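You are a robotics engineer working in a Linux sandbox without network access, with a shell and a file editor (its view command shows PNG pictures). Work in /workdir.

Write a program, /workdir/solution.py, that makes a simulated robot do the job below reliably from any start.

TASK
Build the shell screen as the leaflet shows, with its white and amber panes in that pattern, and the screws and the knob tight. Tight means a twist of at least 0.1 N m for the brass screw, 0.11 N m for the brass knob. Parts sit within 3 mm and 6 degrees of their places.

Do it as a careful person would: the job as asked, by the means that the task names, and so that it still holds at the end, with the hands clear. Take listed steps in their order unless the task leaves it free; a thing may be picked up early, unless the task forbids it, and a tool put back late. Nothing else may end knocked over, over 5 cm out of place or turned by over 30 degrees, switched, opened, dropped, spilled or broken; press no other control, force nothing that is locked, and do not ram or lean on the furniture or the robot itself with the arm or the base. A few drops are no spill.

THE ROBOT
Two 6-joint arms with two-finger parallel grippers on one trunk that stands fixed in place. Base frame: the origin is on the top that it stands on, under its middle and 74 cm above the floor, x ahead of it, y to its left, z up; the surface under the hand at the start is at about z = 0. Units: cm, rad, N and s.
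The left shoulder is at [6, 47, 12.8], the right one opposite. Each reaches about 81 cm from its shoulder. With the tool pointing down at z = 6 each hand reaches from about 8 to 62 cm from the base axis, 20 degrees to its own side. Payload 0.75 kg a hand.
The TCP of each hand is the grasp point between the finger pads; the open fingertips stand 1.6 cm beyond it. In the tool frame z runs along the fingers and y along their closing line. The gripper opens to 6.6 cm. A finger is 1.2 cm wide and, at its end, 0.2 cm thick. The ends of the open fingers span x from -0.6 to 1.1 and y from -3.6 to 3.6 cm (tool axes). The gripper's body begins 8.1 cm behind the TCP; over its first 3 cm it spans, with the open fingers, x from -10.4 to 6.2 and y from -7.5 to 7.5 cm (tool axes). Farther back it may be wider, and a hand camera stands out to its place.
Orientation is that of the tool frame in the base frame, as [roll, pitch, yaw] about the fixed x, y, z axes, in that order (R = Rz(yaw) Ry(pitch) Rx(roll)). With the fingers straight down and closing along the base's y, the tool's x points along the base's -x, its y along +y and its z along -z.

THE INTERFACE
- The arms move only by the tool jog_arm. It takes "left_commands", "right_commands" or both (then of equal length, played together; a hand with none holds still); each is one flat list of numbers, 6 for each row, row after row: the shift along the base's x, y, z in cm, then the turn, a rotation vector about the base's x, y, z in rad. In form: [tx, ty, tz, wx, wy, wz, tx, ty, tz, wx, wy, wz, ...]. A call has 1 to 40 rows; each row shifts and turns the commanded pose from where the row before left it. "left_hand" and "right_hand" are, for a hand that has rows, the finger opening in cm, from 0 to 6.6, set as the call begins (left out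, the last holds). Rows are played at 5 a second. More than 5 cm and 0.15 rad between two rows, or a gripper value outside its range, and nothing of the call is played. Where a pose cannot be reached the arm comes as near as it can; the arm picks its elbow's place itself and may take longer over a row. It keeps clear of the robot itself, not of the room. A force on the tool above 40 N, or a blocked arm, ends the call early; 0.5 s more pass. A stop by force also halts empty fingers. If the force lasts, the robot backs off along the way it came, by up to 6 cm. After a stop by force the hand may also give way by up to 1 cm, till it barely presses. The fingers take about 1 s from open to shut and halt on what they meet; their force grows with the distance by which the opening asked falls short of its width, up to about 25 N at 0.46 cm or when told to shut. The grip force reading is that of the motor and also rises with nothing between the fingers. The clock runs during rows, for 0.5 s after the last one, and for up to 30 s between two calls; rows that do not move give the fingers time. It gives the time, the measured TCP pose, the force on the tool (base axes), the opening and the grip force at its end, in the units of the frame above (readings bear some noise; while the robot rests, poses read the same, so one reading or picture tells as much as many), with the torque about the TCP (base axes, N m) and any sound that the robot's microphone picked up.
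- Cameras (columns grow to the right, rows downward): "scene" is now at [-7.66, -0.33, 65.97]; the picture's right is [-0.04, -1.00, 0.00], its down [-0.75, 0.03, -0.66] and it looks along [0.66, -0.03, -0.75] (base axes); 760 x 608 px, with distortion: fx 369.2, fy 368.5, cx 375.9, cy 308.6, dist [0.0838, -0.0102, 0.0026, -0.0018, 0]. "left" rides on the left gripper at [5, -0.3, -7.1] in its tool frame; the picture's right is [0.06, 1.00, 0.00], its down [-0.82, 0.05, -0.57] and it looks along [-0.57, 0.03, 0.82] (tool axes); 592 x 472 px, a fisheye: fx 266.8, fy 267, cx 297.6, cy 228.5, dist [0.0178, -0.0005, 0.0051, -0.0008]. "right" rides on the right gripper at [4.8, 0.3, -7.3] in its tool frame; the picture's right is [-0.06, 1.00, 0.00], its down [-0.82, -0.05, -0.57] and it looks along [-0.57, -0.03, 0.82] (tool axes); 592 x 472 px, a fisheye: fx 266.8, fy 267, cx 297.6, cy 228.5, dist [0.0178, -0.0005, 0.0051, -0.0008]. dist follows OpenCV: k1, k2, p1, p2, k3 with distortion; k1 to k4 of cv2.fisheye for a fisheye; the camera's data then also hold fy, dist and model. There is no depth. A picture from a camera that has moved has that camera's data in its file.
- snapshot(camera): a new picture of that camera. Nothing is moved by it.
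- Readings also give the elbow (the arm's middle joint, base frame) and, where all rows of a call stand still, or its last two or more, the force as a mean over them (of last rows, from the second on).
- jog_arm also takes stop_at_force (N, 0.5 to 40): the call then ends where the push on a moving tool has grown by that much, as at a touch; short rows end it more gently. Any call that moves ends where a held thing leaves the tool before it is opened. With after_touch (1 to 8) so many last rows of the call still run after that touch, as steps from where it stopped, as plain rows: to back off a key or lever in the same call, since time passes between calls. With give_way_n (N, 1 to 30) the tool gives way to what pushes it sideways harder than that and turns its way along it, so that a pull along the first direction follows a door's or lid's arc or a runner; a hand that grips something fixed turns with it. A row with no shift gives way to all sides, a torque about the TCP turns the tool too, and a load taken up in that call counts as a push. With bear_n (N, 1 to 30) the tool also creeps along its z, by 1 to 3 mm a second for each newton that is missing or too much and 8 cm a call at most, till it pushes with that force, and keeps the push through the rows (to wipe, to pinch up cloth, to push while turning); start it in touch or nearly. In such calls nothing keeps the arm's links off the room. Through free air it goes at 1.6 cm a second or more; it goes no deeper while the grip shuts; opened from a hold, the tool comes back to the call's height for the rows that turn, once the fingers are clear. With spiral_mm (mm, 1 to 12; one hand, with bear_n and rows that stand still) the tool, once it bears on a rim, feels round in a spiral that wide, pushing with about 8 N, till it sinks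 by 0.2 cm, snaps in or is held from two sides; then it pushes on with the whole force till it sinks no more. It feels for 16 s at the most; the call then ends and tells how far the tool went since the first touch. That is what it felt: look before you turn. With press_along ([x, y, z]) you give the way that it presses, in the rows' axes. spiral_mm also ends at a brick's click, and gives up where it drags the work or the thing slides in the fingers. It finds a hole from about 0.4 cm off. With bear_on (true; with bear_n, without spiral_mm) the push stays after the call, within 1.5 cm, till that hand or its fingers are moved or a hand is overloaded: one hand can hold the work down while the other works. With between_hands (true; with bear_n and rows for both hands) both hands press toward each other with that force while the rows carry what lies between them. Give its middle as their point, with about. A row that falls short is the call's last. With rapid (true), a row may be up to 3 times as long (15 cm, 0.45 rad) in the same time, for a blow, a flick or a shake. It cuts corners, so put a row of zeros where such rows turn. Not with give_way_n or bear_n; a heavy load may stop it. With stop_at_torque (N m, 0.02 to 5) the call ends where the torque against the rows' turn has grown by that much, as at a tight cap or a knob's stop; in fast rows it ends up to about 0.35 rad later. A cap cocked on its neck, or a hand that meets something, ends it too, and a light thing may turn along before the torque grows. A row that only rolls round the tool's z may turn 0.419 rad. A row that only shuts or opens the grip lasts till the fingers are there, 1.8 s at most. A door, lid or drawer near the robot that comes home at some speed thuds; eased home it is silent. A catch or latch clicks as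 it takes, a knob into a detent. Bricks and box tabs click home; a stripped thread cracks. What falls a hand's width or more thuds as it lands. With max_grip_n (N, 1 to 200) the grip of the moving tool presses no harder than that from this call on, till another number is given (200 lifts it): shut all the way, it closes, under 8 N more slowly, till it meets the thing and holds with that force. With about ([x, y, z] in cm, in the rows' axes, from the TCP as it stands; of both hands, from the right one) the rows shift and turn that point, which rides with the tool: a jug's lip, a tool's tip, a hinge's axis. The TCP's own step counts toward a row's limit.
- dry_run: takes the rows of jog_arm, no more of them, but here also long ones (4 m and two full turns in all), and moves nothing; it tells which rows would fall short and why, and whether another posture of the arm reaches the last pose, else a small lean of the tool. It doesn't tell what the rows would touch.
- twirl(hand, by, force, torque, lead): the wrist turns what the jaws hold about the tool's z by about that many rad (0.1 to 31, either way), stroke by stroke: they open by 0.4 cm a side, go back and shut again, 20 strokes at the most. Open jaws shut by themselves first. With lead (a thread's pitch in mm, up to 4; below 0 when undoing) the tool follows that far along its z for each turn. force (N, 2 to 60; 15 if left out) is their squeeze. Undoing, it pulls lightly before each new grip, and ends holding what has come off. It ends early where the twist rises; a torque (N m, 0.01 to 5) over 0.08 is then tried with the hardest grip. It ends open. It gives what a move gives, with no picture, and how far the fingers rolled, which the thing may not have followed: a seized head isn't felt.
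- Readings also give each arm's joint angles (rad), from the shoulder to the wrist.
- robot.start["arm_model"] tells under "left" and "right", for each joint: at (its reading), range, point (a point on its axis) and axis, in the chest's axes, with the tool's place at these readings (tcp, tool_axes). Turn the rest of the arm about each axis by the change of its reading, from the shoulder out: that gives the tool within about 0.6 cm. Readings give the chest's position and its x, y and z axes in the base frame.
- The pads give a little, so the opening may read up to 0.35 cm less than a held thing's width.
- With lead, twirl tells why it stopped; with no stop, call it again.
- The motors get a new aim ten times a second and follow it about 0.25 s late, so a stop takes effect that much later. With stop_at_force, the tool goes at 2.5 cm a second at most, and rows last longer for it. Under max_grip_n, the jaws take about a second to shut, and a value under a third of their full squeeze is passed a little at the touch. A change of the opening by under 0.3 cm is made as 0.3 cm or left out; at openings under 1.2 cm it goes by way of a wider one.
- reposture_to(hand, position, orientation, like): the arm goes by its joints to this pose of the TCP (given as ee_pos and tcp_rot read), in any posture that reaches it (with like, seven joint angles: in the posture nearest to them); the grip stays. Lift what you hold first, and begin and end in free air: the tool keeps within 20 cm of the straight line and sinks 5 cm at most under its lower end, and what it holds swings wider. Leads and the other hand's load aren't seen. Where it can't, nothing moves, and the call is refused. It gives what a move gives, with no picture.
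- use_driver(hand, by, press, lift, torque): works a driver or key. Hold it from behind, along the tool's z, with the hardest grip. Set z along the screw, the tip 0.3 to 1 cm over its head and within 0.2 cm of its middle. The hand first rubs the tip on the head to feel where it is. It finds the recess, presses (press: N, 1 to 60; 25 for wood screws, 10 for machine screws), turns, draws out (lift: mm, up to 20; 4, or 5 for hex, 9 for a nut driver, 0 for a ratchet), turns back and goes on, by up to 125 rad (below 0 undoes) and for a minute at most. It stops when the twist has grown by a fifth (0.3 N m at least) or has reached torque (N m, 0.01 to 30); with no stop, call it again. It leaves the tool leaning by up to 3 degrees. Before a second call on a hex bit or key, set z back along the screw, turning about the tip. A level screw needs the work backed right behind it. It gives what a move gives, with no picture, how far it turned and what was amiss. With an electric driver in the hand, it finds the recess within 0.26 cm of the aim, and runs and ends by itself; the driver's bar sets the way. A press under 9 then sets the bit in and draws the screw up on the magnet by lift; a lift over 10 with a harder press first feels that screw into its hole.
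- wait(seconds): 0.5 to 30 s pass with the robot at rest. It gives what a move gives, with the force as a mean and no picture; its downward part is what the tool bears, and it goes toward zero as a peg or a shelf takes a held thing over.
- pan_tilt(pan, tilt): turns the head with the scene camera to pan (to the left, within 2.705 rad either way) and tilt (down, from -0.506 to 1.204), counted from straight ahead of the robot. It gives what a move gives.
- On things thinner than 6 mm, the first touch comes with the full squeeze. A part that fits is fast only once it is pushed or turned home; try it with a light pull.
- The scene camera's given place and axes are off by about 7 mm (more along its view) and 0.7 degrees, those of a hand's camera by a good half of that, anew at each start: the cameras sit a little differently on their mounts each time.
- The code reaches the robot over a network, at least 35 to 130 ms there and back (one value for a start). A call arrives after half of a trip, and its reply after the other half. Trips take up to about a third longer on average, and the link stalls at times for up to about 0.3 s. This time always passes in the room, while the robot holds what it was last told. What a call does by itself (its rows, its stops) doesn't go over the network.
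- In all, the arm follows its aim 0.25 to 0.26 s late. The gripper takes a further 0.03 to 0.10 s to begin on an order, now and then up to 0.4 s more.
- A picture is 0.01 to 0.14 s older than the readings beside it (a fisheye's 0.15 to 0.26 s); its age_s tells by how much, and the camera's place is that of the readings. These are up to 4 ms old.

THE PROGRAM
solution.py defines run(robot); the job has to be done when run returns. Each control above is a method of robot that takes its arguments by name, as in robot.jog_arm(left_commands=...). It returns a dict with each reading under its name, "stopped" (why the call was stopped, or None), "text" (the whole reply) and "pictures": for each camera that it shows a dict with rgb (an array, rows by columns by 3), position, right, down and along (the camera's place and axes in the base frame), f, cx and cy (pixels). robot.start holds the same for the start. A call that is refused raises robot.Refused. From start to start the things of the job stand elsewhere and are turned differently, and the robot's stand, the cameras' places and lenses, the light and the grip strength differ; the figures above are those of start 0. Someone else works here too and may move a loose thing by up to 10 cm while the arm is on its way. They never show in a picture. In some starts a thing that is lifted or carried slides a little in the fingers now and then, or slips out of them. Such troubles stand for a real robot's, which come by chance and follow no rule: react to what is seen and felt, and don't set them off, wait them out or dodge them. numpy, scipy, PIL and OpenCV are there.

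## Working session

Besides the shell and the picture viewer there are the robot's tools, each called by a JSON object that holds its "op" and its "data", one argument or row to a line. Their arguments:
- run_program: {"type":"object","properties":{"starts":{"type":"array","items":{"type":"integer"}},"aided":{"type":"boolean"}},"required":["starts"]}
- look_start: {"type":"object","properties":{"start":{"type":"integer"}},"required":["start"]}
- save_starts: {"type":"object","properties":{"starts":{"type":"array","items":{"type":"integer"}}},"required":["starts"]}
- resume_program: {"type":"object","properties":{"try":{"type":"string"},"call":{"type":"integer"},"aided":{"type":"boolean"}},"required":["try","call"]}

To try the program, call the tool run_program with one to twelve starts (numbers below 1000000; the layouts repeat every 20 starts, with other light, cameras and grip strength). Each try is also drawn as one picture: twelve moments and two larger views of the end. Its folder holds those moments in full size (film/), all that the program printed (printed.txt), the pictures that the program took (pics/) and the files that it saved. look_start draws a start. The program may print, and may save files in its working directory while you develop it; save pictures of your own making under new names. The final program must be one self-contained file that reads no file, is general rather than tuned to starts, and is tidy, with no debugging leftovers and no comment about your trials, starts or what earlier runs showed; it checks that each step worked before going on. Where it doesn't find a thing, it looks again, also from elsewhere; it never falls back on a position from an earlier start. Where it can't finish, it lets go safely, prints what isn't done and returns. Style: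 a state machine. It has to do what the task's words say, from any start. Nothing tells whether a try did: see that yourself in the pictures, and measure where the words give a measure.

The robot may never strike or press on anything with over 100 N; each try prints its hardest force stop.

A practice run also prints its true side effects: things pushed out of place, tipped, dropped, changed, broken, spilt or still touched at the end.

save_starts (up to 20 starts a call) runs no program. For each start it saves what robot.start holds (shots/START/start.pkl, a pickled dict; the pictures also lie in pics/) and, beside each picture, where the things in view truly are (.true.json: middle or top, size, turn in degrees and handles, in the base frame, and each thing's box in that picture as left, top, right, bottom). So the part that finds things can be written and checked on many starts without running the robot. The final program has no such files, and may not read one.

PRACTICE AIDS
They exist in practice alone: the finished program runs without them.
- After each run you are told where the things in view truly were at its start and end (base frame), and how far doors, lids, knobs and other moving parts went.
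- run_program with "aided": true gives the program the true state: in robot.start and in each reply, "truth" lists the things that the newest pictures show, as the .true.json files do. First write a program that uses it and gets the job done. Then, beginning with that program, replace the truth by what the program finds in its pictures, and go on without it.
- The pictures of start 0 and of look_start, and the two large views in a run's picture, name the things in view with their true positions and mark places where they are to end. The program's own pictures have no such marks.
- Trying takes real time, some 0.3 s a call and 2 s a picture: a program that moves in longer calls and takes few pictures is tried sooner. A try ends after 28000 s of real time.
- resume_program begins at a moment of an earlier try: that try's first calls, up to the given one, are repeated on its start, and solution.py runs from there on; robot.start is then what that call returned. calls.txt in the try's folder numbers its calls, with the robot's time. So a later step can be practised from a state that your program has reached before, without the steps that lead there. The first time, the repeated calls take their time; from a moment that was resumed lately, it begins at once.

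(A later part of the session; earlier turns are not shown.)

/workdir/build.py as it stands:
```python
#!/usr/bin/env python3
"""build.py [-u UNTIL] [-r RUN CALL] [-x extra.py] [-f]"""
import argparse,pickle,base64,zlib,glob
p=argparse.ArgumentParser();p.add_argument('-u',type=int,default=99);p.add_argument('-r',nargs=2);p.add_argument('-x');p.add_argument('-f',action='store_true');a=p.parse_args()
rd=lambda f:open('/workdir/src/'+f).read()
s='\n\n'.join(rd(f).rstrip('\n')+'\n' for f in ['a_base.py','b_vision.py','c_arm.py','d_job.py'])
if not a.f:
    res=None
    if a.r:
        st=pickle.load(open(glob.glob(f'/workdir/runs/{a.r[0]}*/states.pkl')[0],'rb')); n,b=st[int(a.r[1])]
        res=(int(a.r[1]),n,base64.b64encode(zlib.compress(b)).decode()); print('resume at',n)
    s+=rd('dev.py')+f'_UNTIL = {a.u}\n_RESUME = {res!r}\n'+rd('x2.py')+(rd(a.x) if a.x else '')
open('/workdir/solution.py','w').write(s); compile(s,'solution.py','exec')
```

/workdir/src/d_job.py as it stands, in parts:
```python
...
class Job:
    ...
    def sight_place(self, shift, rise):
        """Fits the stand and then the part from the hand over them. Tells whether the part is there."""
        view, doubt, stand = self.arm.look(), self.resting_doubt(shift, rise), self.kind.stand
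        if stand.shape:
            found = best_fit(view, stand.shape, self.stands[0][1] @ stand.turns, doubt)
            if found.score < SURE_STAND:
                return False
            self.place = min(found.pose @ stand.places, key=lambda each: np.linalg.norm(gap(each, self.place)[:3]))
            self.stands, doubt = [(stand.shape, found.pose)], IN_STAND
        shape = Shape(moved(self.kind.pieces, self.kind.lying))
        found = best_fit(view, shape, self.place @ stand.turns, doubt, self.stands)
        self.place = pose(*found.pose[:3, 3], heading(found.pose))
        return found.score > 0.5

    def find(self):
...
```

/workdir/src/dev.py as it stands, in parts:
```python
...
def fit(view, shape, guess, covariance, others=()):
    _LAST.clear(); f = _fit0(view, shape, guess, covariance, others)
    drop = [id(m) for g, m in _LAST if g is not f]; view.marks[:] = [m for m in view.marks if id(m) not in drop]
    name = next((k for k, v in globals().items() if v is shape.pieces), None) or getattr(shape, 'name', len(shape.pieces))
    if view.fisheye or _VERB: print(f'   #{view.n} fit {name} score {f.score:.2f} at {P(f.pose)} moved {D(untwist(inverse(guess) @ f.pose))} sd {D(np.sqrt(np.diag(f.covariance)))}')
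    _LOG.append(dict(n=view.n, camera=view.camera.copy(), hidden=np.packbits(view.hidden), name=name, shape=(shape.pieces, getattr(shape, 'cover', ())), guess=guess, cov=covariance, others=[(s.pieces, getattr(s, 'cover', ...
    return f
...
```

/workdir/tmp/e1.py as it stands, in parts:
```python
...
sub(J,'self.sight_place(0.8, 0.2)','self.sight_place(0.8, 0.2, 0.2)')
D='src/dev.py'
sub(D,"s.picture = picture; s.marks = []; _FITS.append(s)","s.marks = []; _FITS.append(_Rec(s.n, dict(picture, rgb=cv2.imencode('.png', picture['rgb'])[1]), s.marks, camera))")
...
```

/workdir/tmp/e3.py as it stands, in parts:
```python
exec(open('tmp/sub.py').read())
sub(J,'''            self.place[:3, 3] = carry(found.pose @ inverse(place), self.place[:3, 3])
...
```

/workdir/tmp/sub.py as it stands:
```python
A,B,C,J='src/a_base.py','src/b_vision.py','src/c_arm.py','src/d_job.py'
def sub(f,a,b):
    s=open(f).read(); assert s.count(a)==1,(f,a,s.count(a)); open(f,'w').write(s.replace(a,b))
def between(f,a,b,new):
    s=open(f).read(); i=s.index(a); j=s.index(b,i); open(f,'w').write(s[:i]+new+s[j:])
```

View /workdir/tmp/a.png

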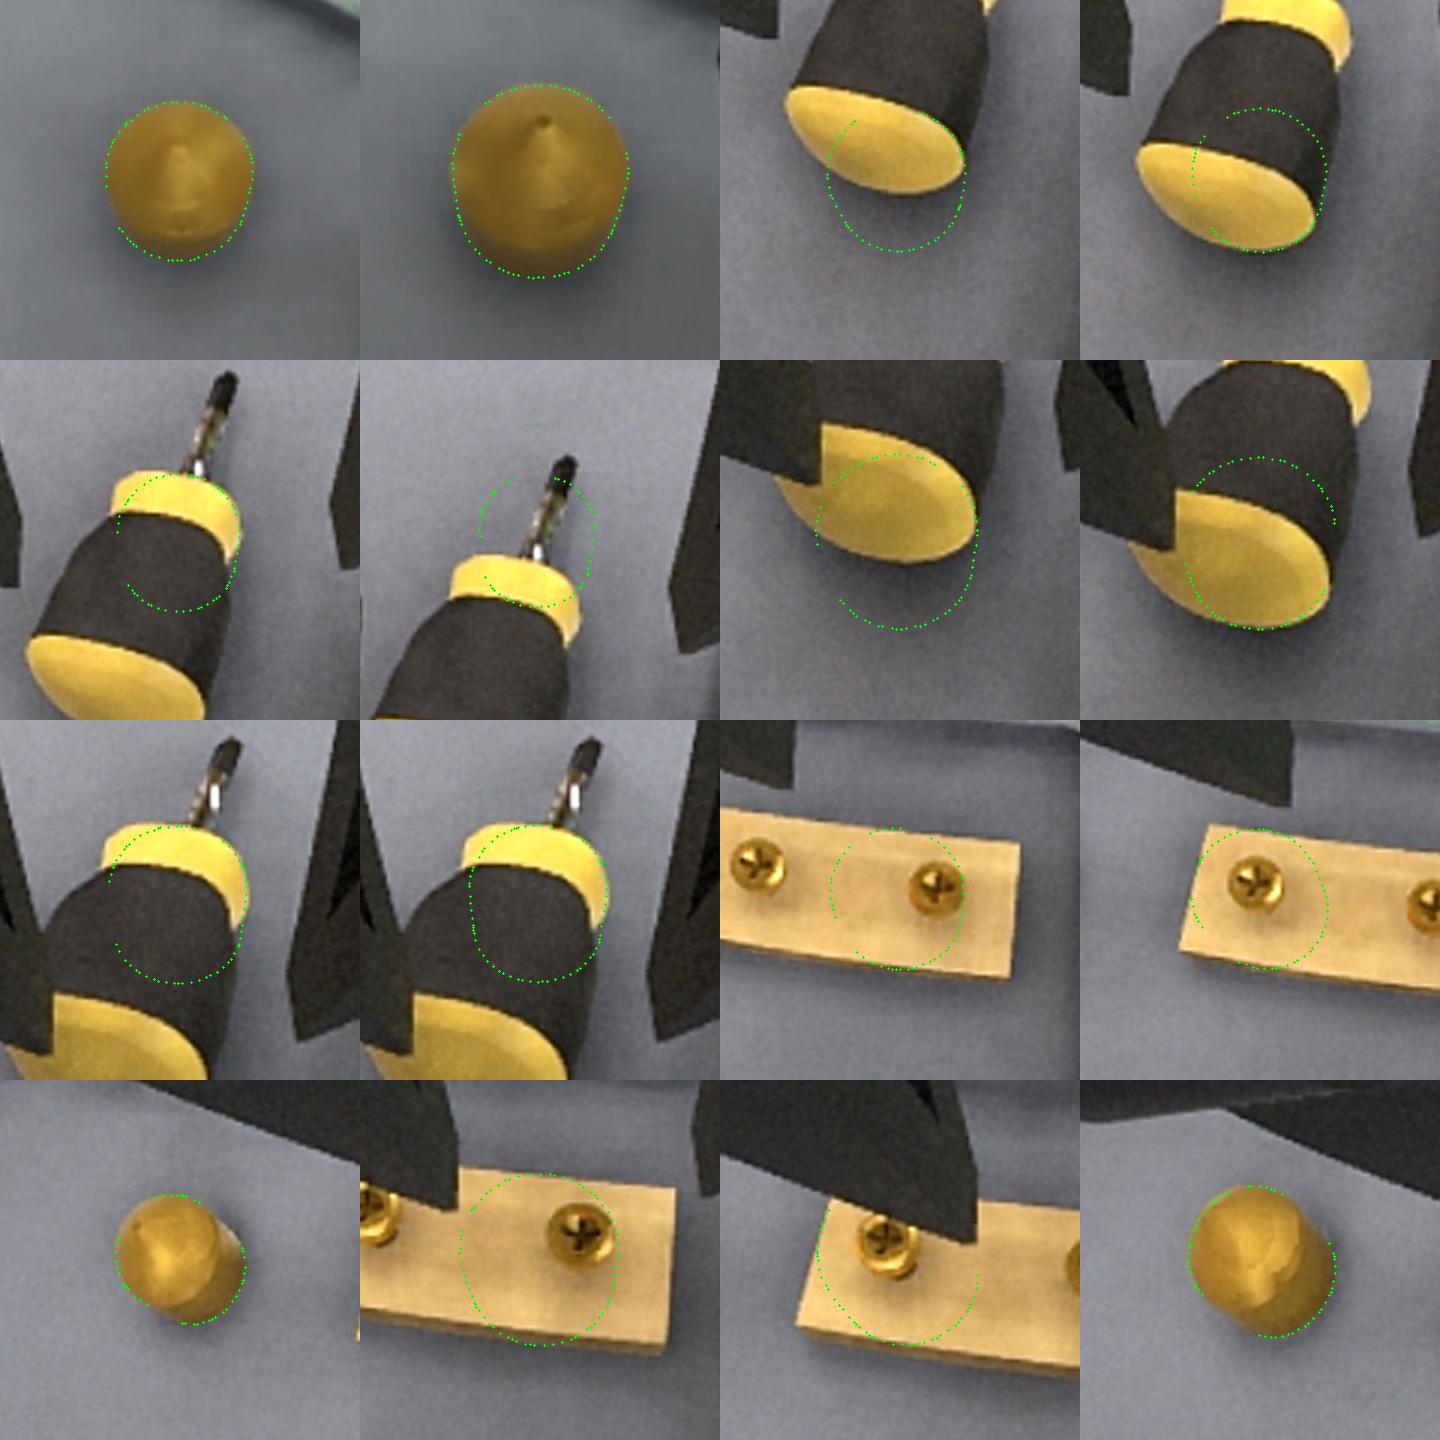

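```bash
cd /workdir && python3 - <<'EOF'
exec(open('tmp/sub.py').read())
sub(J,'return found.score > 0.5\n','return found.score > 0.58\n')
sub('src/dev.py',"    name = next((k for k, v in globals().items() if v is shape.pieces), None) or","    name = next((k for k, v in globals().items() if v is shape.pieces or (isinstance(v, Stand) and v.shape is shape)), None) or")
EOF
./build.py
```

```text
(no output)
```

{"op": "run_program", "data": {
  "starts": [1,3,5,7],
  "aided": true
}}

```text
start 1: the program ran to its end; ended at 1874 s after 873 calls; force stops 0; side effects: none; picture: runs/035_start1/film.png
truly, at the start (base frame, cm): screen frame middle [34.3, 2.0, 8.4], turned -22.0 degrees; white pane middle [23.6, 31.7, 3.4], turned -95.0 degrees; amber pane middle [35.6, 30.7, 3.4], turned -95.0 degrees; white pane middle [27.6, 31.4, 3.4], turned -95.0 degrees; amber pane middle [39.6, 30.4, 3.4], turned -95.0 degrees; white pane middle [31.6, 31.0, 3.4], turned -95.0 degrees; amber pane middle [43.6, 30.1, 3.4], turned -95.0 degrees; grooved post middle [26.7, 20.4, 8.3], turned -95.0 degrees; grooved post middle [38.7, 19.4, 8.3], turned -95.0 degrees; cross bar middle [35.7, -27.7, 1.2], turned -94.0 degrees; cross bar middle [31.0, -27.0, 1.2], turned -103.0 degrees; cross bar middle [26.2, -26.3, 1.2], turned -96.0 degrees; top rail middle [34.7, -20.6, 1.9], turned -8.0 degrees; brass screw middle [42.2, -34.9, 1.4], turned -98.0 degrees; brass screw middle [41.7, -38.3, 1.4], turned -98.0 degrees; brass knob middle [42.6, -28.7, 1.8], turned -98.0 degrees
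truly, at the end (base frame, cm): screen frame middle [22.8, -3.2, 8.4], turned -24.0 degrees; white pane middle [16.8, -0.5, 6.0], turned -23.0 degrees; white pane middle [28.9, -5.8, 6.0], turned -24.0 degrees; amber pane middle [16.8, -0.5, 13.6], turned -23.0 degrees; amber pane middle [22.8, -3.2, 6.0], turned -23.0 degrees; grooved post middle [19.8, -1.8, 8.9], turned -24.0 degrees; grooved post middle [25.9, -4.5, 8.9], turned -24.0 degrees; cross bar middle [22.8, -3.2, 9.8], turned 156.0 degrees; cross bar middle [28.9, -5.8, 9.8], turned 156.0 degrees; cross bar middle [16.8, -0.5, 9.8], turned 157.0 degrees; top rail middle [22.9, -3.2, 17.6], turned -24.0 degrees; brass screw middle [32.5, -7.4, 17.2], turned 23.0 degrees; brass screw middle [13.2, 1.0, 17.2], turned 25.0 degrees; brass knob middle [22.9, -3.2, 19.2], turned -143.0 degrees; stubby screwdriver middle [29.1, -36.4, 2.1], turned -8.0 degrees; pane rack middle [33.0, 26.5, 1.2], turned -95.0 degrees
7,-3.04,0.00|0.0,0.0,-18.7)
   #854 grip (6.47,) w 6.44 force 0.1
   #855 grip (5.57,) w 5.54 force 0.2
   #857 right -> (22.00,-31.00,26.00|0.0,-0.0,34.4) err [-0.09 -0.08 0.10|0.6 -0.5 0.3] F [-0.8, 0.2, -1.1] w 5.54 
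== #858 t=1834 PARK step 17 knob frame (22.63,-3.28,-0.00|-0.0,-0.0,-23.0)
== #858 t=1834 FASTEN step 17 knob frame (22.63,-3.28,-0.00|-0.0,-0.0,-23.0)
   #859 right -> (22.72,-3.31,21.93|-0.0,-0.0,-23.0) err [-0.04 -0.09 0.44|0.9 -0.4 -0.0] F [-1.5, -2.2, -0.3] w 4.07 
   #860 roll (-2.85, 0.4) {} -> False at -2.85 Tz 0.011 (22.64,-3.41,21.94|-0.4,0.8,-126.8) w 4.07 [([32.5, -7.4, 17.2], 23.0, 0), ([13.2, 1.0, 17.2], 25.0, 0), ([22.9, -3.2, 19.3], 44.0, 0)]
   #861 fit 34 score 0.82 at (22.54,-3.13,-0.00|0.0,0.1,-23.0) moved [-0.14 0.10 -0.00|0.0 0.1 0.0] sd [0.01 0.01 0.02|0.0 0.1 0.0]
   #862 right -> (22.55,-3.26,20.48|0.0,-0.0,-126.7) err [0.09 0.09 -0.04|0.7 -0.1 -0.2] F [3.0, 8.7, 4.9] w 4.07 
   #863 right -> (22.55,-3.26,20.48|0.0,-0.0,-126.7) err [-0.03 -0.07 -0.06|0.3 0.2 -0.1] F [-0.3, 0.6, 0.4] w 4.07 
   #864 grip (0,) w 2.48 force 33.0
   #865 jog_arm STOP stopped in row 19 (right hand): the torque grew by the amount asked; the commanded pose is now the measured on 
   #865 roll (2.85, 0.2) {'stop_at_torque': 0.14} -> True at 0.56 Tz -0.216 (22.61,-3.29,20.34|-0.0,-0.9,38.1) w 2.52 
   #866 jog_arm STOP stopped in row 5 (right hand): the torque grew by the amount asked; the commanded pose is now the measured one 
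   #866 roll (2.85, 0.1) {'stop_at_torque': 0.14} -> True at 0.83 Tz -0.249 (22.61,-3.29,20.34|0.4,-0.6,22.4) w 2.45 
   #867 grip (4.0600000000000005,) w 4.03 force 0.1
   #868 right -> (22.65,-3.28,23.31|0.4,-0.7,22.4) err [-0.02 -0.06 -0.35|-0.5 0.3 1.1] F [-0.2, 1.5, 0.8] w 4.03 
== #868 t=1861 CHECK step 17 knob frame (22.61,-3.18,-0.00|-0.0,-0.0,-23.0)
   #869 right -> (22.70,-3.22,23.43|-0.0,-0.0,-23.0) err [-0.00 0.01 0.06|0.2 0.1 1.2] F [-2.0, -5.9, -6.1] w 4.03 
   #870 fit 34 score 0.90 at (22.60,-3.25,-0.01|-0.0,0.0,-23.1) moved [0.02 -0.06 -0.01|-0.0 0.0 -0.1] sd [0.05 0.01 0.02|0.0 0.1 0.0]
   #870 fit KNOB score 0.96 at (22.62,-3.25,17.80|0.0,0.0,-23.1) moved [0.01 -0.00 -0.03|0.0 0.0 0.0] sd [0.05 0.01 0.09|0.5 1.1 0.6]
   #871 right -> (22.00,-31.00,26.00|0.0,-0.0,34.4) err [0.01 0.06 0.08|0.3 -0.6 0.6] F [-1.2, -0.8, -2.2] w 4.03 
== #871 t=1869 FINISH step 18 knob frame (22.61,-3.24,-0.00|-0.0,0.0,-23.1)
   #872 grip (6.6,) w 6.44 force 0.1
   #873 grip (5.53,) w 5.54 force 0.0
calls 873 real 2484

start 3: the program ran to its end; ended at 2117 s after 984 calls; force stops 0; side effects: none; picture: runs/035_start3/film.png
truly, at the start (base frame, cm): screen frame middle [32.9, -2.7, 8.4], turned 91.0 degrees; white pane middle [22.3, 29.7, 3.4], turned -87.0 degrees; amber pane middle [34.2, 30.4, 3.4], turned -87.0 degrees; white pane middle [26.2, 29.9, 3.4], turned -87.0 degrees; amber pane middle [38.2, 30.6, 3.4], turned -87.0 degrees; white pane middle [30.2, 30.1, 3.4], turned -87.0 degrees; amber pane middle [42.2, 30.8, 3.4], turned -87.0 degrees; grooved post middle [26.9, 18.9, 8.3], turned -87.0 degrees; grooved post middle [38.9, 19.6, 8.3], turned -87.0 degrees; cross bar middle [34.6, -29.5, 1.2], turned -90.0 degrees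; cross bar middle [29.8, -29.2, 1.2], turned -99.0 degrees; cross bar middle [25.0, -28.8, 1.2], turned -92.0 degrees; top rail middle [33.1, -22.6, 1.9], turned -4.0 degrees; brass screw middle [41.6, -36.2, 1.4], turned -94.0 degrees; brass screw middle [41.4, -39.7, 1.4], turned -94.0 degrees; brass knob middle [41.6, -30.0, 1.8], turned -94.0 degrees
truly, at the end (base frame, cm): screen frame middle [22.5, -3.1, 8.4], turned 167.0 degrees; white pane middle [15.9, -1.7, 6.0], turned -13.0 degrees; amber pane middle [28.9, -4.6, 13.6], turned -13.0 degrees; white pane middle [22.4, -3.1, 13.6], turned -13.0 degrees; amber pane middle [15.9, -1.7, 13.6], turned -13.0 degrees; white pane middle [29.0, -4.6, 6.0], turned -13.0 degrees; amber pane middle [22.4, -3.1, 6.0], turned -13.0 degrees; grooved post middle [19.2, -2.3, 8.9], turned -13.0 degrees; grooved post middle [25.7, -3.8, 8.9], turned -13.0 degrees; cross bar middle [28.9, -4.6, 9.8], turned 167.0 degrees; cross bar middle [22.4, -3.1, 9.8], turned 167.0 degrees; cross bar middle [15.9, -1.6, 9.8], turned 167.0 degrees; top rail middle [22.5, -3.0, 17.6], turned -13.0 degrees; brass screw middle [32.7, -5.4, 17.2], turned 55.0 degrees; brass screw middle [12.2, -0.7, 17.2], turned 53.0 degrees; brass knob middle [41.4, -30.2, 1.8], turned -95.0 degrees
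([32.7, -5.4, 17.2], 55.0, 0), ([12.2, -0.7, 17.2], 53.0, 0)]
   #963 dip 1.71 (27.68,-3.81,21.01|1.4,-0.6,168.0) F [-1.2, -1.0, -0.7]
TIGHTEN: the right arm fell short
== #964 t=2082 RECOVER step 15 screwdriver frame (22.40,-2.88,-0.01|0.1,0.1,-12.3)
   #965 grip (6.6,) w 6.61 force 0.2
   #966 left -> (22.00,31.00,26.00|0.0,-0.0,-34.4) err [0.23 -0.01 0.00|-0.2 -0.5 0.5] F [1.0, -0.8, 0.5] w 6.61 
   #967 grip (0,) w 3.05 force 31.1
   #968 right -> (15.00,-20.00,23.15|-0.0,-0.0,0.0) err [15.69 20.20 -2.41|0.4 1.7 104.3] F [-1.3, -2.3, 0.2] w 3.05 
RECOVER: the right arm fell short
== #968 t=2091 RECOVER step 15 screwdriver frame (22.40,-2.88,-0.01|0.1,0.1,-12.3)
   #969 grip (6.6,) w 6.61 force 0.1
   #970 grip (0,) w 3.05 force 31.1
   #971 right -> (15.00,-20.00,23.15|-0.0,-0.0,0.0) err [15.73 20.24 -2.46|0.4 1.7 104.1] F [-0.1, -0.2, 0.8] w 3.05 
RECOVER: the right arm fell short
== #971 t=2096 RECOVER step 15 screwdriver frame (22.40,-2.88,-0.01|0.1,0.1,-12.3)
   #972 grip (6.6,) w 6.61 force 0.0
   #973 grip (0,) w 3.05 force 31.7
   #974 right -> (15.00,-20.00,23.15|-0.0,-0.0,0.0) err [15.74 20.25 -2.60|0.3 1.8 104.2] F [-0.7, -0.4, 0.2] w 3.05 
RECOVER: the right arm fell short
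== #974 t=2101 RECOVER step 15 screwdriver frame (22.40,-2.88,-0.01|0.1,0.1,-12.3)
   #975 grip (6.6,) w 6.61 force 0.0
   #976 grip (0,) w 3.05 force 31.7
   #977 right -> (15.00,-20.00,23.15|-0.0,-0.0,0.0) err [15.73 20.30 -2.69|0.3 1.9 104.0] F [-0.5, -0.5, 2.3] w 3.05 
RECOVER: the right arm fell short
== #977 t=2106 RECOVER step 15 screwdriver frame (22.40,-2.88,-0.01|0.1,0.1,-12.3)
   #978 grip (6.6,) w 6.61 force 0.1
   #979 grip (0,) w 3.05 force 31.3
   #980 right -> (15.00,-20.00,23.15|-0.0,-0.0,0.0) err [15.70 20.34 -2.76|0.4 2.0 103.9] F [-0.8, 0.1, 2.5] w 3.05 
RECOVER: the right arm fell short
== #980 t=2110 GIVE_UP step 15 screwdriver frame (22.40,-2.88,-0.01|0.1,0.1,-12.3)
Not done: tighten a screw with the screwdriver, put back the screwdriver, fit the knob
   #981 right -> (27.83,-36.81,6.55|0.0,-0.0,174.8) err [2.87 37.16 13.83|-1.8 0.4 -70.9] F [-0.5, 1.1, 0.8] w 3.05 
GIVE_UP: the right arm fell short
== #981 t=2112 FINISH step 15 screwdriver frame (22.40,-2.88,-0.01|0.1,0.1,-12.3)
   #982 grip (6.6,) w 6.61 force 0.1
   #983 jog_arm   heard: thud
   #983 grip (4.55,) w 4.54 force 0.0
   #984 right -> (22.00,-31.00,26.00|0.0,-0.0,34.4) err [9.13 31.96 -5.80|0.6 -0.1 69.3] F [-0.6, -1.6, 1.1] w 4.54 
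FINISH: the right arm fell short
calls 984 real 3047

start 5: the program ran to its end; ended at 1552 s after 739 calls; force stops 0; side effects: none; picture: runs/035_start5/film.png
truly, at the start (base frame, cm): screen frame middle [33.2, 1.3, 8.4], turned 2.0 degrees; white pane middle [23.3, 27.6, 3.4], turned -87.0 degrees; amber pane middle [35.3, 28.2, 3.4], turned -87.0 degrees; white pane middle [27.3, 27.8, 3.4], turned -87.0 degrees; amber pane middle [39.3, 28.4, 3.4], turned -87.0 degrees; white pane middle [31.3, 28.0, 3.4], turned -87.0 degrees; amber pane middle [43.3, 28.6, 3.4], turned -87.0 degrees; grooved post middle [27.8, 16.8, 8.3], turned -87.0 degrees; grooved post middle [39.8, 17.4, 8.3], turned -87.0 degrees; cross bar middle [36.0, -24.7, 1.2], turned -89.0 degrees; cross bar middle [31.2, -24.5, 1.2], turned -98.0 degrees; cross bar middle [26.4, -24.2, 1.2], turned -91.0 degrees; top rail middle [34.3, -17.8, 1.9], turned -3.0 degrees; brass screw middle [43.1, -31.3, 1.4], turned -93.0 degrees; brass screw middle [42.9, -34.8, 1.4], turned -93.0 degrees; brass knob middle [42.9, -25.1, 1.8], turned -93.0 degrees
truly, at the end (base frame, cm): screen frame middle [23.3, -3.6, 8.4], turned -14.0 degrees; white pane middle [16.8, -1.9, 6.0], turned -14.0 degrees; amber pane middle [29.7, -5.2, 13.6], turned -15.0 degrees; white pane middle [29.7, -5.2, 6.0], turned -15.0 degrees; amber pane middle [16.8, -1.9, 13.6], turned -14.0 degrees; white pane middle [23.3, -3.6, 13.6], turned -14.0 degrees; amber pane middle [23.3, -3.6, 6.0], turned -14.0 degrees; grooved post middle [20.0, -2.8, 8.9], turned -14.0 degrees; grooved post middle [26.5, -4.4, 8.9], turned -14.0 degrees; cross bar middle [23.3, -3.6, 9.8], turned 166.0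 degrees; cross bar middle [29.7, -5.2, 9.8], turned 165.0 degrees; cross bar middle [16.8, -1.9, 9.8], turned 165.0 degrees; top rail middle [23.3, -3.6, 17.6], turned -14.0 degrees; brass screw middle [33.5, -6.2, 17.2], turned 57.0 degrees; brass screw middle [13.0, -1.0, 17.2], turned 62.0 degrees; brass knob middle [42.9, -25.2, 1.8], turned -93.0 degrees
 0.25 at (42.49,-30.85,0.39|0.0,0.0,86.5) moved [0.05 0.03 -0.00|-0.0 0.0 -0.0] sd [0.13 0.18 0.04|0.6 0.6 2.9]
   #730 fit ON_BLOCK score 0.31 at (28.49,-31.73,0.40|-0.0,0.0,-7.3) moved [0.48 0.07 -0.00|-0.0 0.0 -1.3] sd [0.08 0.07 0.10|0.4 0.4 1.9]
   #730 fit ON_BLOCK score 0.22 at (24.61,-30.06,0.40|0.0,0.0,-47.0) moved [0.12 0.03 0.00|0.0 0.0 -1.0] sd [0.12 0.12 0.10|0.4 0.4 3.1]
   #730 fit ON_BLOCK score 0.38 at (43.21,-28.94,0.40|-0.0,-0.0,73.3) moved [0.00 0.29 -0.00|-0.0 -0.0 -4.7] sd [0.22 0.13 0.10|0.4 0.4 3.1]
   #731 right -> (42.17,-34.27,9.39|-0.0,-0.0,19.4) err [0.27 -0.00 -0.07|-0.0 -0.2 -0.0] F [7.6, 2.5, 1.3] w 4.09 
   #732 fit ON_BLOCK score 1.00 at (42.83,-32.82,0.41|0.1,-0.1,86.8) moved [-0.15 -0.43 0.02|0.1 -0.1 0.3] sd [0.01 0.02 0.06|0.4 0.4 0.2]
   #732 fit 2 score 0.34 at (42.76,-34.47,0.41|0.2,-0.1,86.8) moved [0.09 -0.02 0.00|0.0 0.0 0.0] sd [0.07 0.07 0.04|0.6 0.6 2.9]
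   #733 right -> (42.58,-30.81,9.39|-0.0,0.0,23.9) err [-0.21 0.09 -0.02|-0.1 -0.1 0.0] F [-4.0, -0.5, -2.5] w 4.09 
   #734 fit ON_BLOCK score 1.00 at (42.83,-32.86,0.43|0.1,-0.0,86.8) moved [-0.19 -0.44 0.04|0.1 -0.0 0.3] sd [0.01 0.02 0.05|0.4 0.4 0.2]
   #734 fit 2 score 0.31 at (42.98,-31.09,0.43|0.2,-0.0,86.8) moved [0.03 -0.05 0.00|0.0 0.0 0.0] sd [0.08 0.07 0.04|0.6 0.6 2.9]
   #735 right -> (26.00,-20.00,26.00|0.0,-5.7,-0.0) err [-0.19 0.05 0.22|0.5 0.0 0.0] F [2.5, 3.3, 3.0] w 6.61 
   #736 fit ON_BLOCK score 0.39 at (28.46,-32.14,0.40|-0.0,0.0,-5.6) moved [0.21 0.12 0.00|-0.0 0.0 -3.6] sd [0.09 0.06 0.10|0.4 0.4 1.4]
   #736 fit ON_BLOCK score 0.32 at (44.18,-25.10,0.41|-0.0,0.0,-10.7) moved [0.44 0.01 0.01|-0.0 0.0 3.3] sd [0.12 0.13 0.10|0.4 0.4 3.6]
   #736 fit ON_BLOCK score 0.55 at (44.16,-30.92,0.41|-0.0,0.0,-8.4) moved [0.21 -0.12 0.01|-0.0 0.0 9.6] sd [0.11 0.13 0.10|0.4 0.4 3.3]
   #736 fit ON_BLOCK score 0.17 at (24.50,-30.95,0.40|-0.0,0.0,-37.3) moved [-0.19 0.24 -0.00|-0.0 0.0 0.7] sd [0.13 0.13 0.10|0.4 0.4 2.9]
FIND: no screw is to be found
== #736 t=1545 GIVE_UP step 13 screw frame (23.33,-3.46,-0.00|-0.0,0.0,-14.3)
Not done: fit the screw, tighten a screw with the screwdriver, tighten a screw with the screwdriver, put back the screwdriver, fit the knob
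== #736 t=1545 FINISH step 13 screw frame (23.33,-3.46,-0.00|-0.0,0.0,-14.3)
   #737 grip (6.6,) w 6.58 force 0.0
   #738 grip (6.6,) w 6.61 force 0.0
   #739 right -> (22.00,-31.00,26.00|0.0,-0.0,34.4) err [-0.09 0.03 0.00|-0.0 -0.3 -0.1] F [0.6, 1.7, 1.9] w 6.61 
calls 739 real 1980

start 7: the program ran to its end; ended at 2248 s after 988 calls; force stops 0; side effects: none; picture: runs/035_start7/film.png
truly, at the start (base frame, cm): screen frame middle [41.2, -2.1, 8.4], turned 105.0 degrees; white pane middle [23.8, 31.6, 3.4], turned -91.0 degrees; amber pane middle [35.8, 31.4, 3.4], turned -91.0 degrees; white pane middle [27.8, 31.5, 3.4], turned -91.0 degrees; amber pane middle [39.8, 31.4, 3.4], turned -91.0 degrees; white pane middle [31.8, 31.5, 3.4], turned -91.0 degrees; amber pane middle [43.8, 31.4, 3.4], turned -91.0 degrees; grooved post middle [27.7, 20.5, 8.3], turned -91.0 degrees; grooved post middle [39.7, 20.4, 8.3], turned -91.0 degrees; cross bar middle [35.2, -30.7, 1.2], turned -83.0 degrees; cross bar middle [30.4, -30.9, 1.2], turned -92.0 degrees; cross bar middle [25.6, -31.2, 1.2], turned -85.0 degrees; top rail middle [32.8, -24.0, 1.9], turned 3.0 degrees; brass screw middle [43.0, -36.5, 1.4], turned -87.0 degrees; brass screw middle [43.2, -40.0, 1.4], turned -87.0 degrees; brass knob middle [42.2, -30.3, 1.8], turned -87.0 degrees
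truly, at the end (base frame, cm): screen frame middle [23.1, -3.3, 8.4], turned 148.0 degrees; white pane middle [28.7, -6.8, 6.0], turned -33.0 degrees; amber pane middle [28.7, -6.9, 13.6], turned -32.0 degrees; white pane middle [17.5, 0.4, 6.0], turned -32.0 degrees; amber pane middle [17.5, 0.3, 13.6], turned -33.0 degrees; white pane middle [23.1, -3.3, 13.6], turned -32.0 degrees; amber pane middle [23.1, -3.2, 6.0], turned -32.0 degrees; grooved post middle [20.3, -1.5, 8.9], turned -32.0 degrees; grooved post middle [25.9, -5.0, 8.9], turned -32.0 degrees; cross bar middle [28.8, -6.9, 9.8], turned 147.0 degrees; cross bar middle [23.1, -3.3, 9.8], turned 148.0 degrees; cross bar middle [17.5, 0.3, 9.8], turned 148.0 degrees; top rail middle [23.2, -3.2, 17.6], turned -32.0 degrees; brass screw middle [32.0, -8.9, 17.2], turned 15.0 degrees; brass screw middle [14.2, 2.4, 17.2], turned 17.0 degrees; brass knob middle [23.2, -3.2, 19.2], turned -113.0 degrees
, ([13.3, 0.2, 17.2], 33.0, 0), ([23.4, -2.9, 19.4], 175.0, 0)]
   #967 fit 34 score 0.78 at (22.99,-2.86,0.04|-0.1,0.0,-16.7) moved [-0.03 -0.06 0.05|-0.0 0.0 -0.0] sd [0.02 0.01 0.02|0.0 0.1 0.1]
   #968 right -> (22.97,-2.90,20.49|0.0,-0.0,-130.9) err [-0.03 0.18 -0.71|0.4 0.3 -0.2] F [1.7, 5.0, -0.6] w 4.07 
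   #969 right -> (22.97,-2.90,20.49|0.0,-0.0,-130.9) err [-0.07 0.03 -0.53|-0.1 0.3 0.2] F [0.3, 1.6, -2.4] w 4.07 
   #970 right -> (22.97,-2.90,20.49|0.0,-0.0,-130.9) err [-0.07 -0.15 0.34|0.7 -0.3 -0.1] F [-1.6, -5.4, -3.8] w 4.07 
   #971 right -> (22.97,-2.90,20.49|0.0,-0.0,-130.9) err [0.05 -0.02 0.11|0.3 0.0 0.2] F [3.2, 8.8, 3.2] w 4.07 
   #972 right -> (22.97,-2.90,20.49|0.0,-0.0,-130.9) err [0.06 -0.02 0.10|0.4 -0.1 0.0] F [0.4, 1.5, 0.0] w 4.07 
   #973 grip (0,) w 2.51 force 33.5
   #974 roll (2.85, 0.2) {'stop_at_torque': 0.14} -> False at 2.85 Tz 0.063 (22.99,-2.98,20.53|0.1,0.0,-96.8) w 2.51 
   #975 grip (4.0600000000000005,) w 4.1 force 0.0
   #976 roll (-2.85, 0.4) {} -> False at -2.84 Tz -0.057 (22.96,-2.99,20.63|-0.2,0.1,-131.0) w 4.1 [([33.3, -6.5, 17.2], 28.0, 0), ([13.3, 0.4, 17.2], 31.0, 0), ([23.4, -3.0, 19.3], -150.0, 0)]
   #977 fit 34 score 0.77 at (22.96,-2.97,0.04|-0.1,-0.0,-18.8) moved [-0.02 -0.14 0.03|-0.0 -0.0 -2.2] sd [0.02 0.01 0.01|0.0 0.1 0.0]
   #978 right -> (22.89,-3.00,20.40|0.0,-0.0,-130.9) err [0.11 0.15 0.23|0.5 -0.1 -0.0] F [3.3, 7.4, 1.9] w 4.1 
   #979 right -> (22.89,-3.00,20.40|0.0,-0.0,-130.9) err [0.01 -0.01 -0.06|-0.0 0.1 0.0] F [-0.1, 1.5, -1.2] w 4.1 
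   #980 grip (0,) w 2.47 force 33.0
   #981 roll (2.85, 0.2) {'stop_at_torque': 0.14} -> False at 2.85 Tz 0.045 (22.85,-3.14,20.27|0.2,-0.2,-96.7) w 2.47 
   #982 grip (4.0600000000000005,) w 4.07 force 0.0
   #983 roll (-2.85, 0.4) {} -> False at -2.84 Tz -0.001 (22.89,-3.17,20.46|-0.1,-0.1,-130.9) w 4.07 [([32.0, -8.9, 17.2], 15.0, 0), ([14.2, 2.4, 17.2], 17.0, 0), ([23.2, -3.2, 19.2], -113.0, 0)]
   #984 fit 34 score 0.12 at (22.93,-2.91,0.01|-0.1,0.0,-18.9) moved [-0.03 0.03 -0.00|0.0 -0.0 -0.1] sd [0.04 0.02 0.03|0.1 0.1 0.1]
FASTEN: the frame is not where it was
== #984 t=2233 GIVE_UP step 17 knob frame (22.94,-2.95,0.01|-0.1,0.0,-18.8)
Not done: fit the knob
== #984 t=2233 FINISH step 17 knob frame (22.94,-2.95,0.01|-0.1,0.0,-18.8)
   #985 grip (6.55,) w 6.54 force 0.0
   #986 grip (5.57,) w 5.59 force 0.1
   #988 right -> (22.00,-31.00,26.00|0.0,-0.0,34.4) err [-0.03 -0.16 0.12|0.4 -0.6 -0.2] F [2.2, 0.7, 2.1] w 5.59 
calls 988 real 3193
```

```bash
cd /workdir; for r in runs/035*; do echo $r; grep -nE "^[A-Z_]+:|heard|STOP" $r/printed.txt | grep -v "torque grew" | cut -c1-200; done
```

```text
runs/035_start1
1151:FASTEN: the frame is not where it was
1200:FASTEN: the frame is not where it was
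1258:FASTEN: the frame is not where it was
runs/035_start3
201:CHECK: the post is not quite home
1165:TIGHTEN: the screw does not get tight
1274:TIGHTEN: the frame is not where it was
1351:TIGHTEN: the right arm fell short
1357:RECOVER: the right arm fell short
1362:RECOVER: the right arm fell short
1367:RECOVER: the right arm fell short
1372:RECOVER: the right arm fell short
1377:RECOVER: the right arm fell short
1381:GIVE_UP: the right arm fell short
1384:   #983 jog_arm   heard: thud
1387:FINISH: the right arm fell short
runs/035_start5
969:CHECK: the screw is not in its seat
1014:FIND: no screw is to be found
1059:FIND: no screw is to be found
1103:FIND: no screw is to be found
1147:FIND: no screw is to be found
1191:FIND: no screw is to be found
runs/035_start7
455:CHECK: the cross bar is not quite home
1248:FASTEN: the frame is not where it was
1287:FASTEN: the frame is not where it was
1326:FASTEN: the frame is not where it was
1365:FASTEN: the frame is not where it was
1407:FASTEN: the frame is not where it was
1454:FASTEN: the frame is not where it was
```

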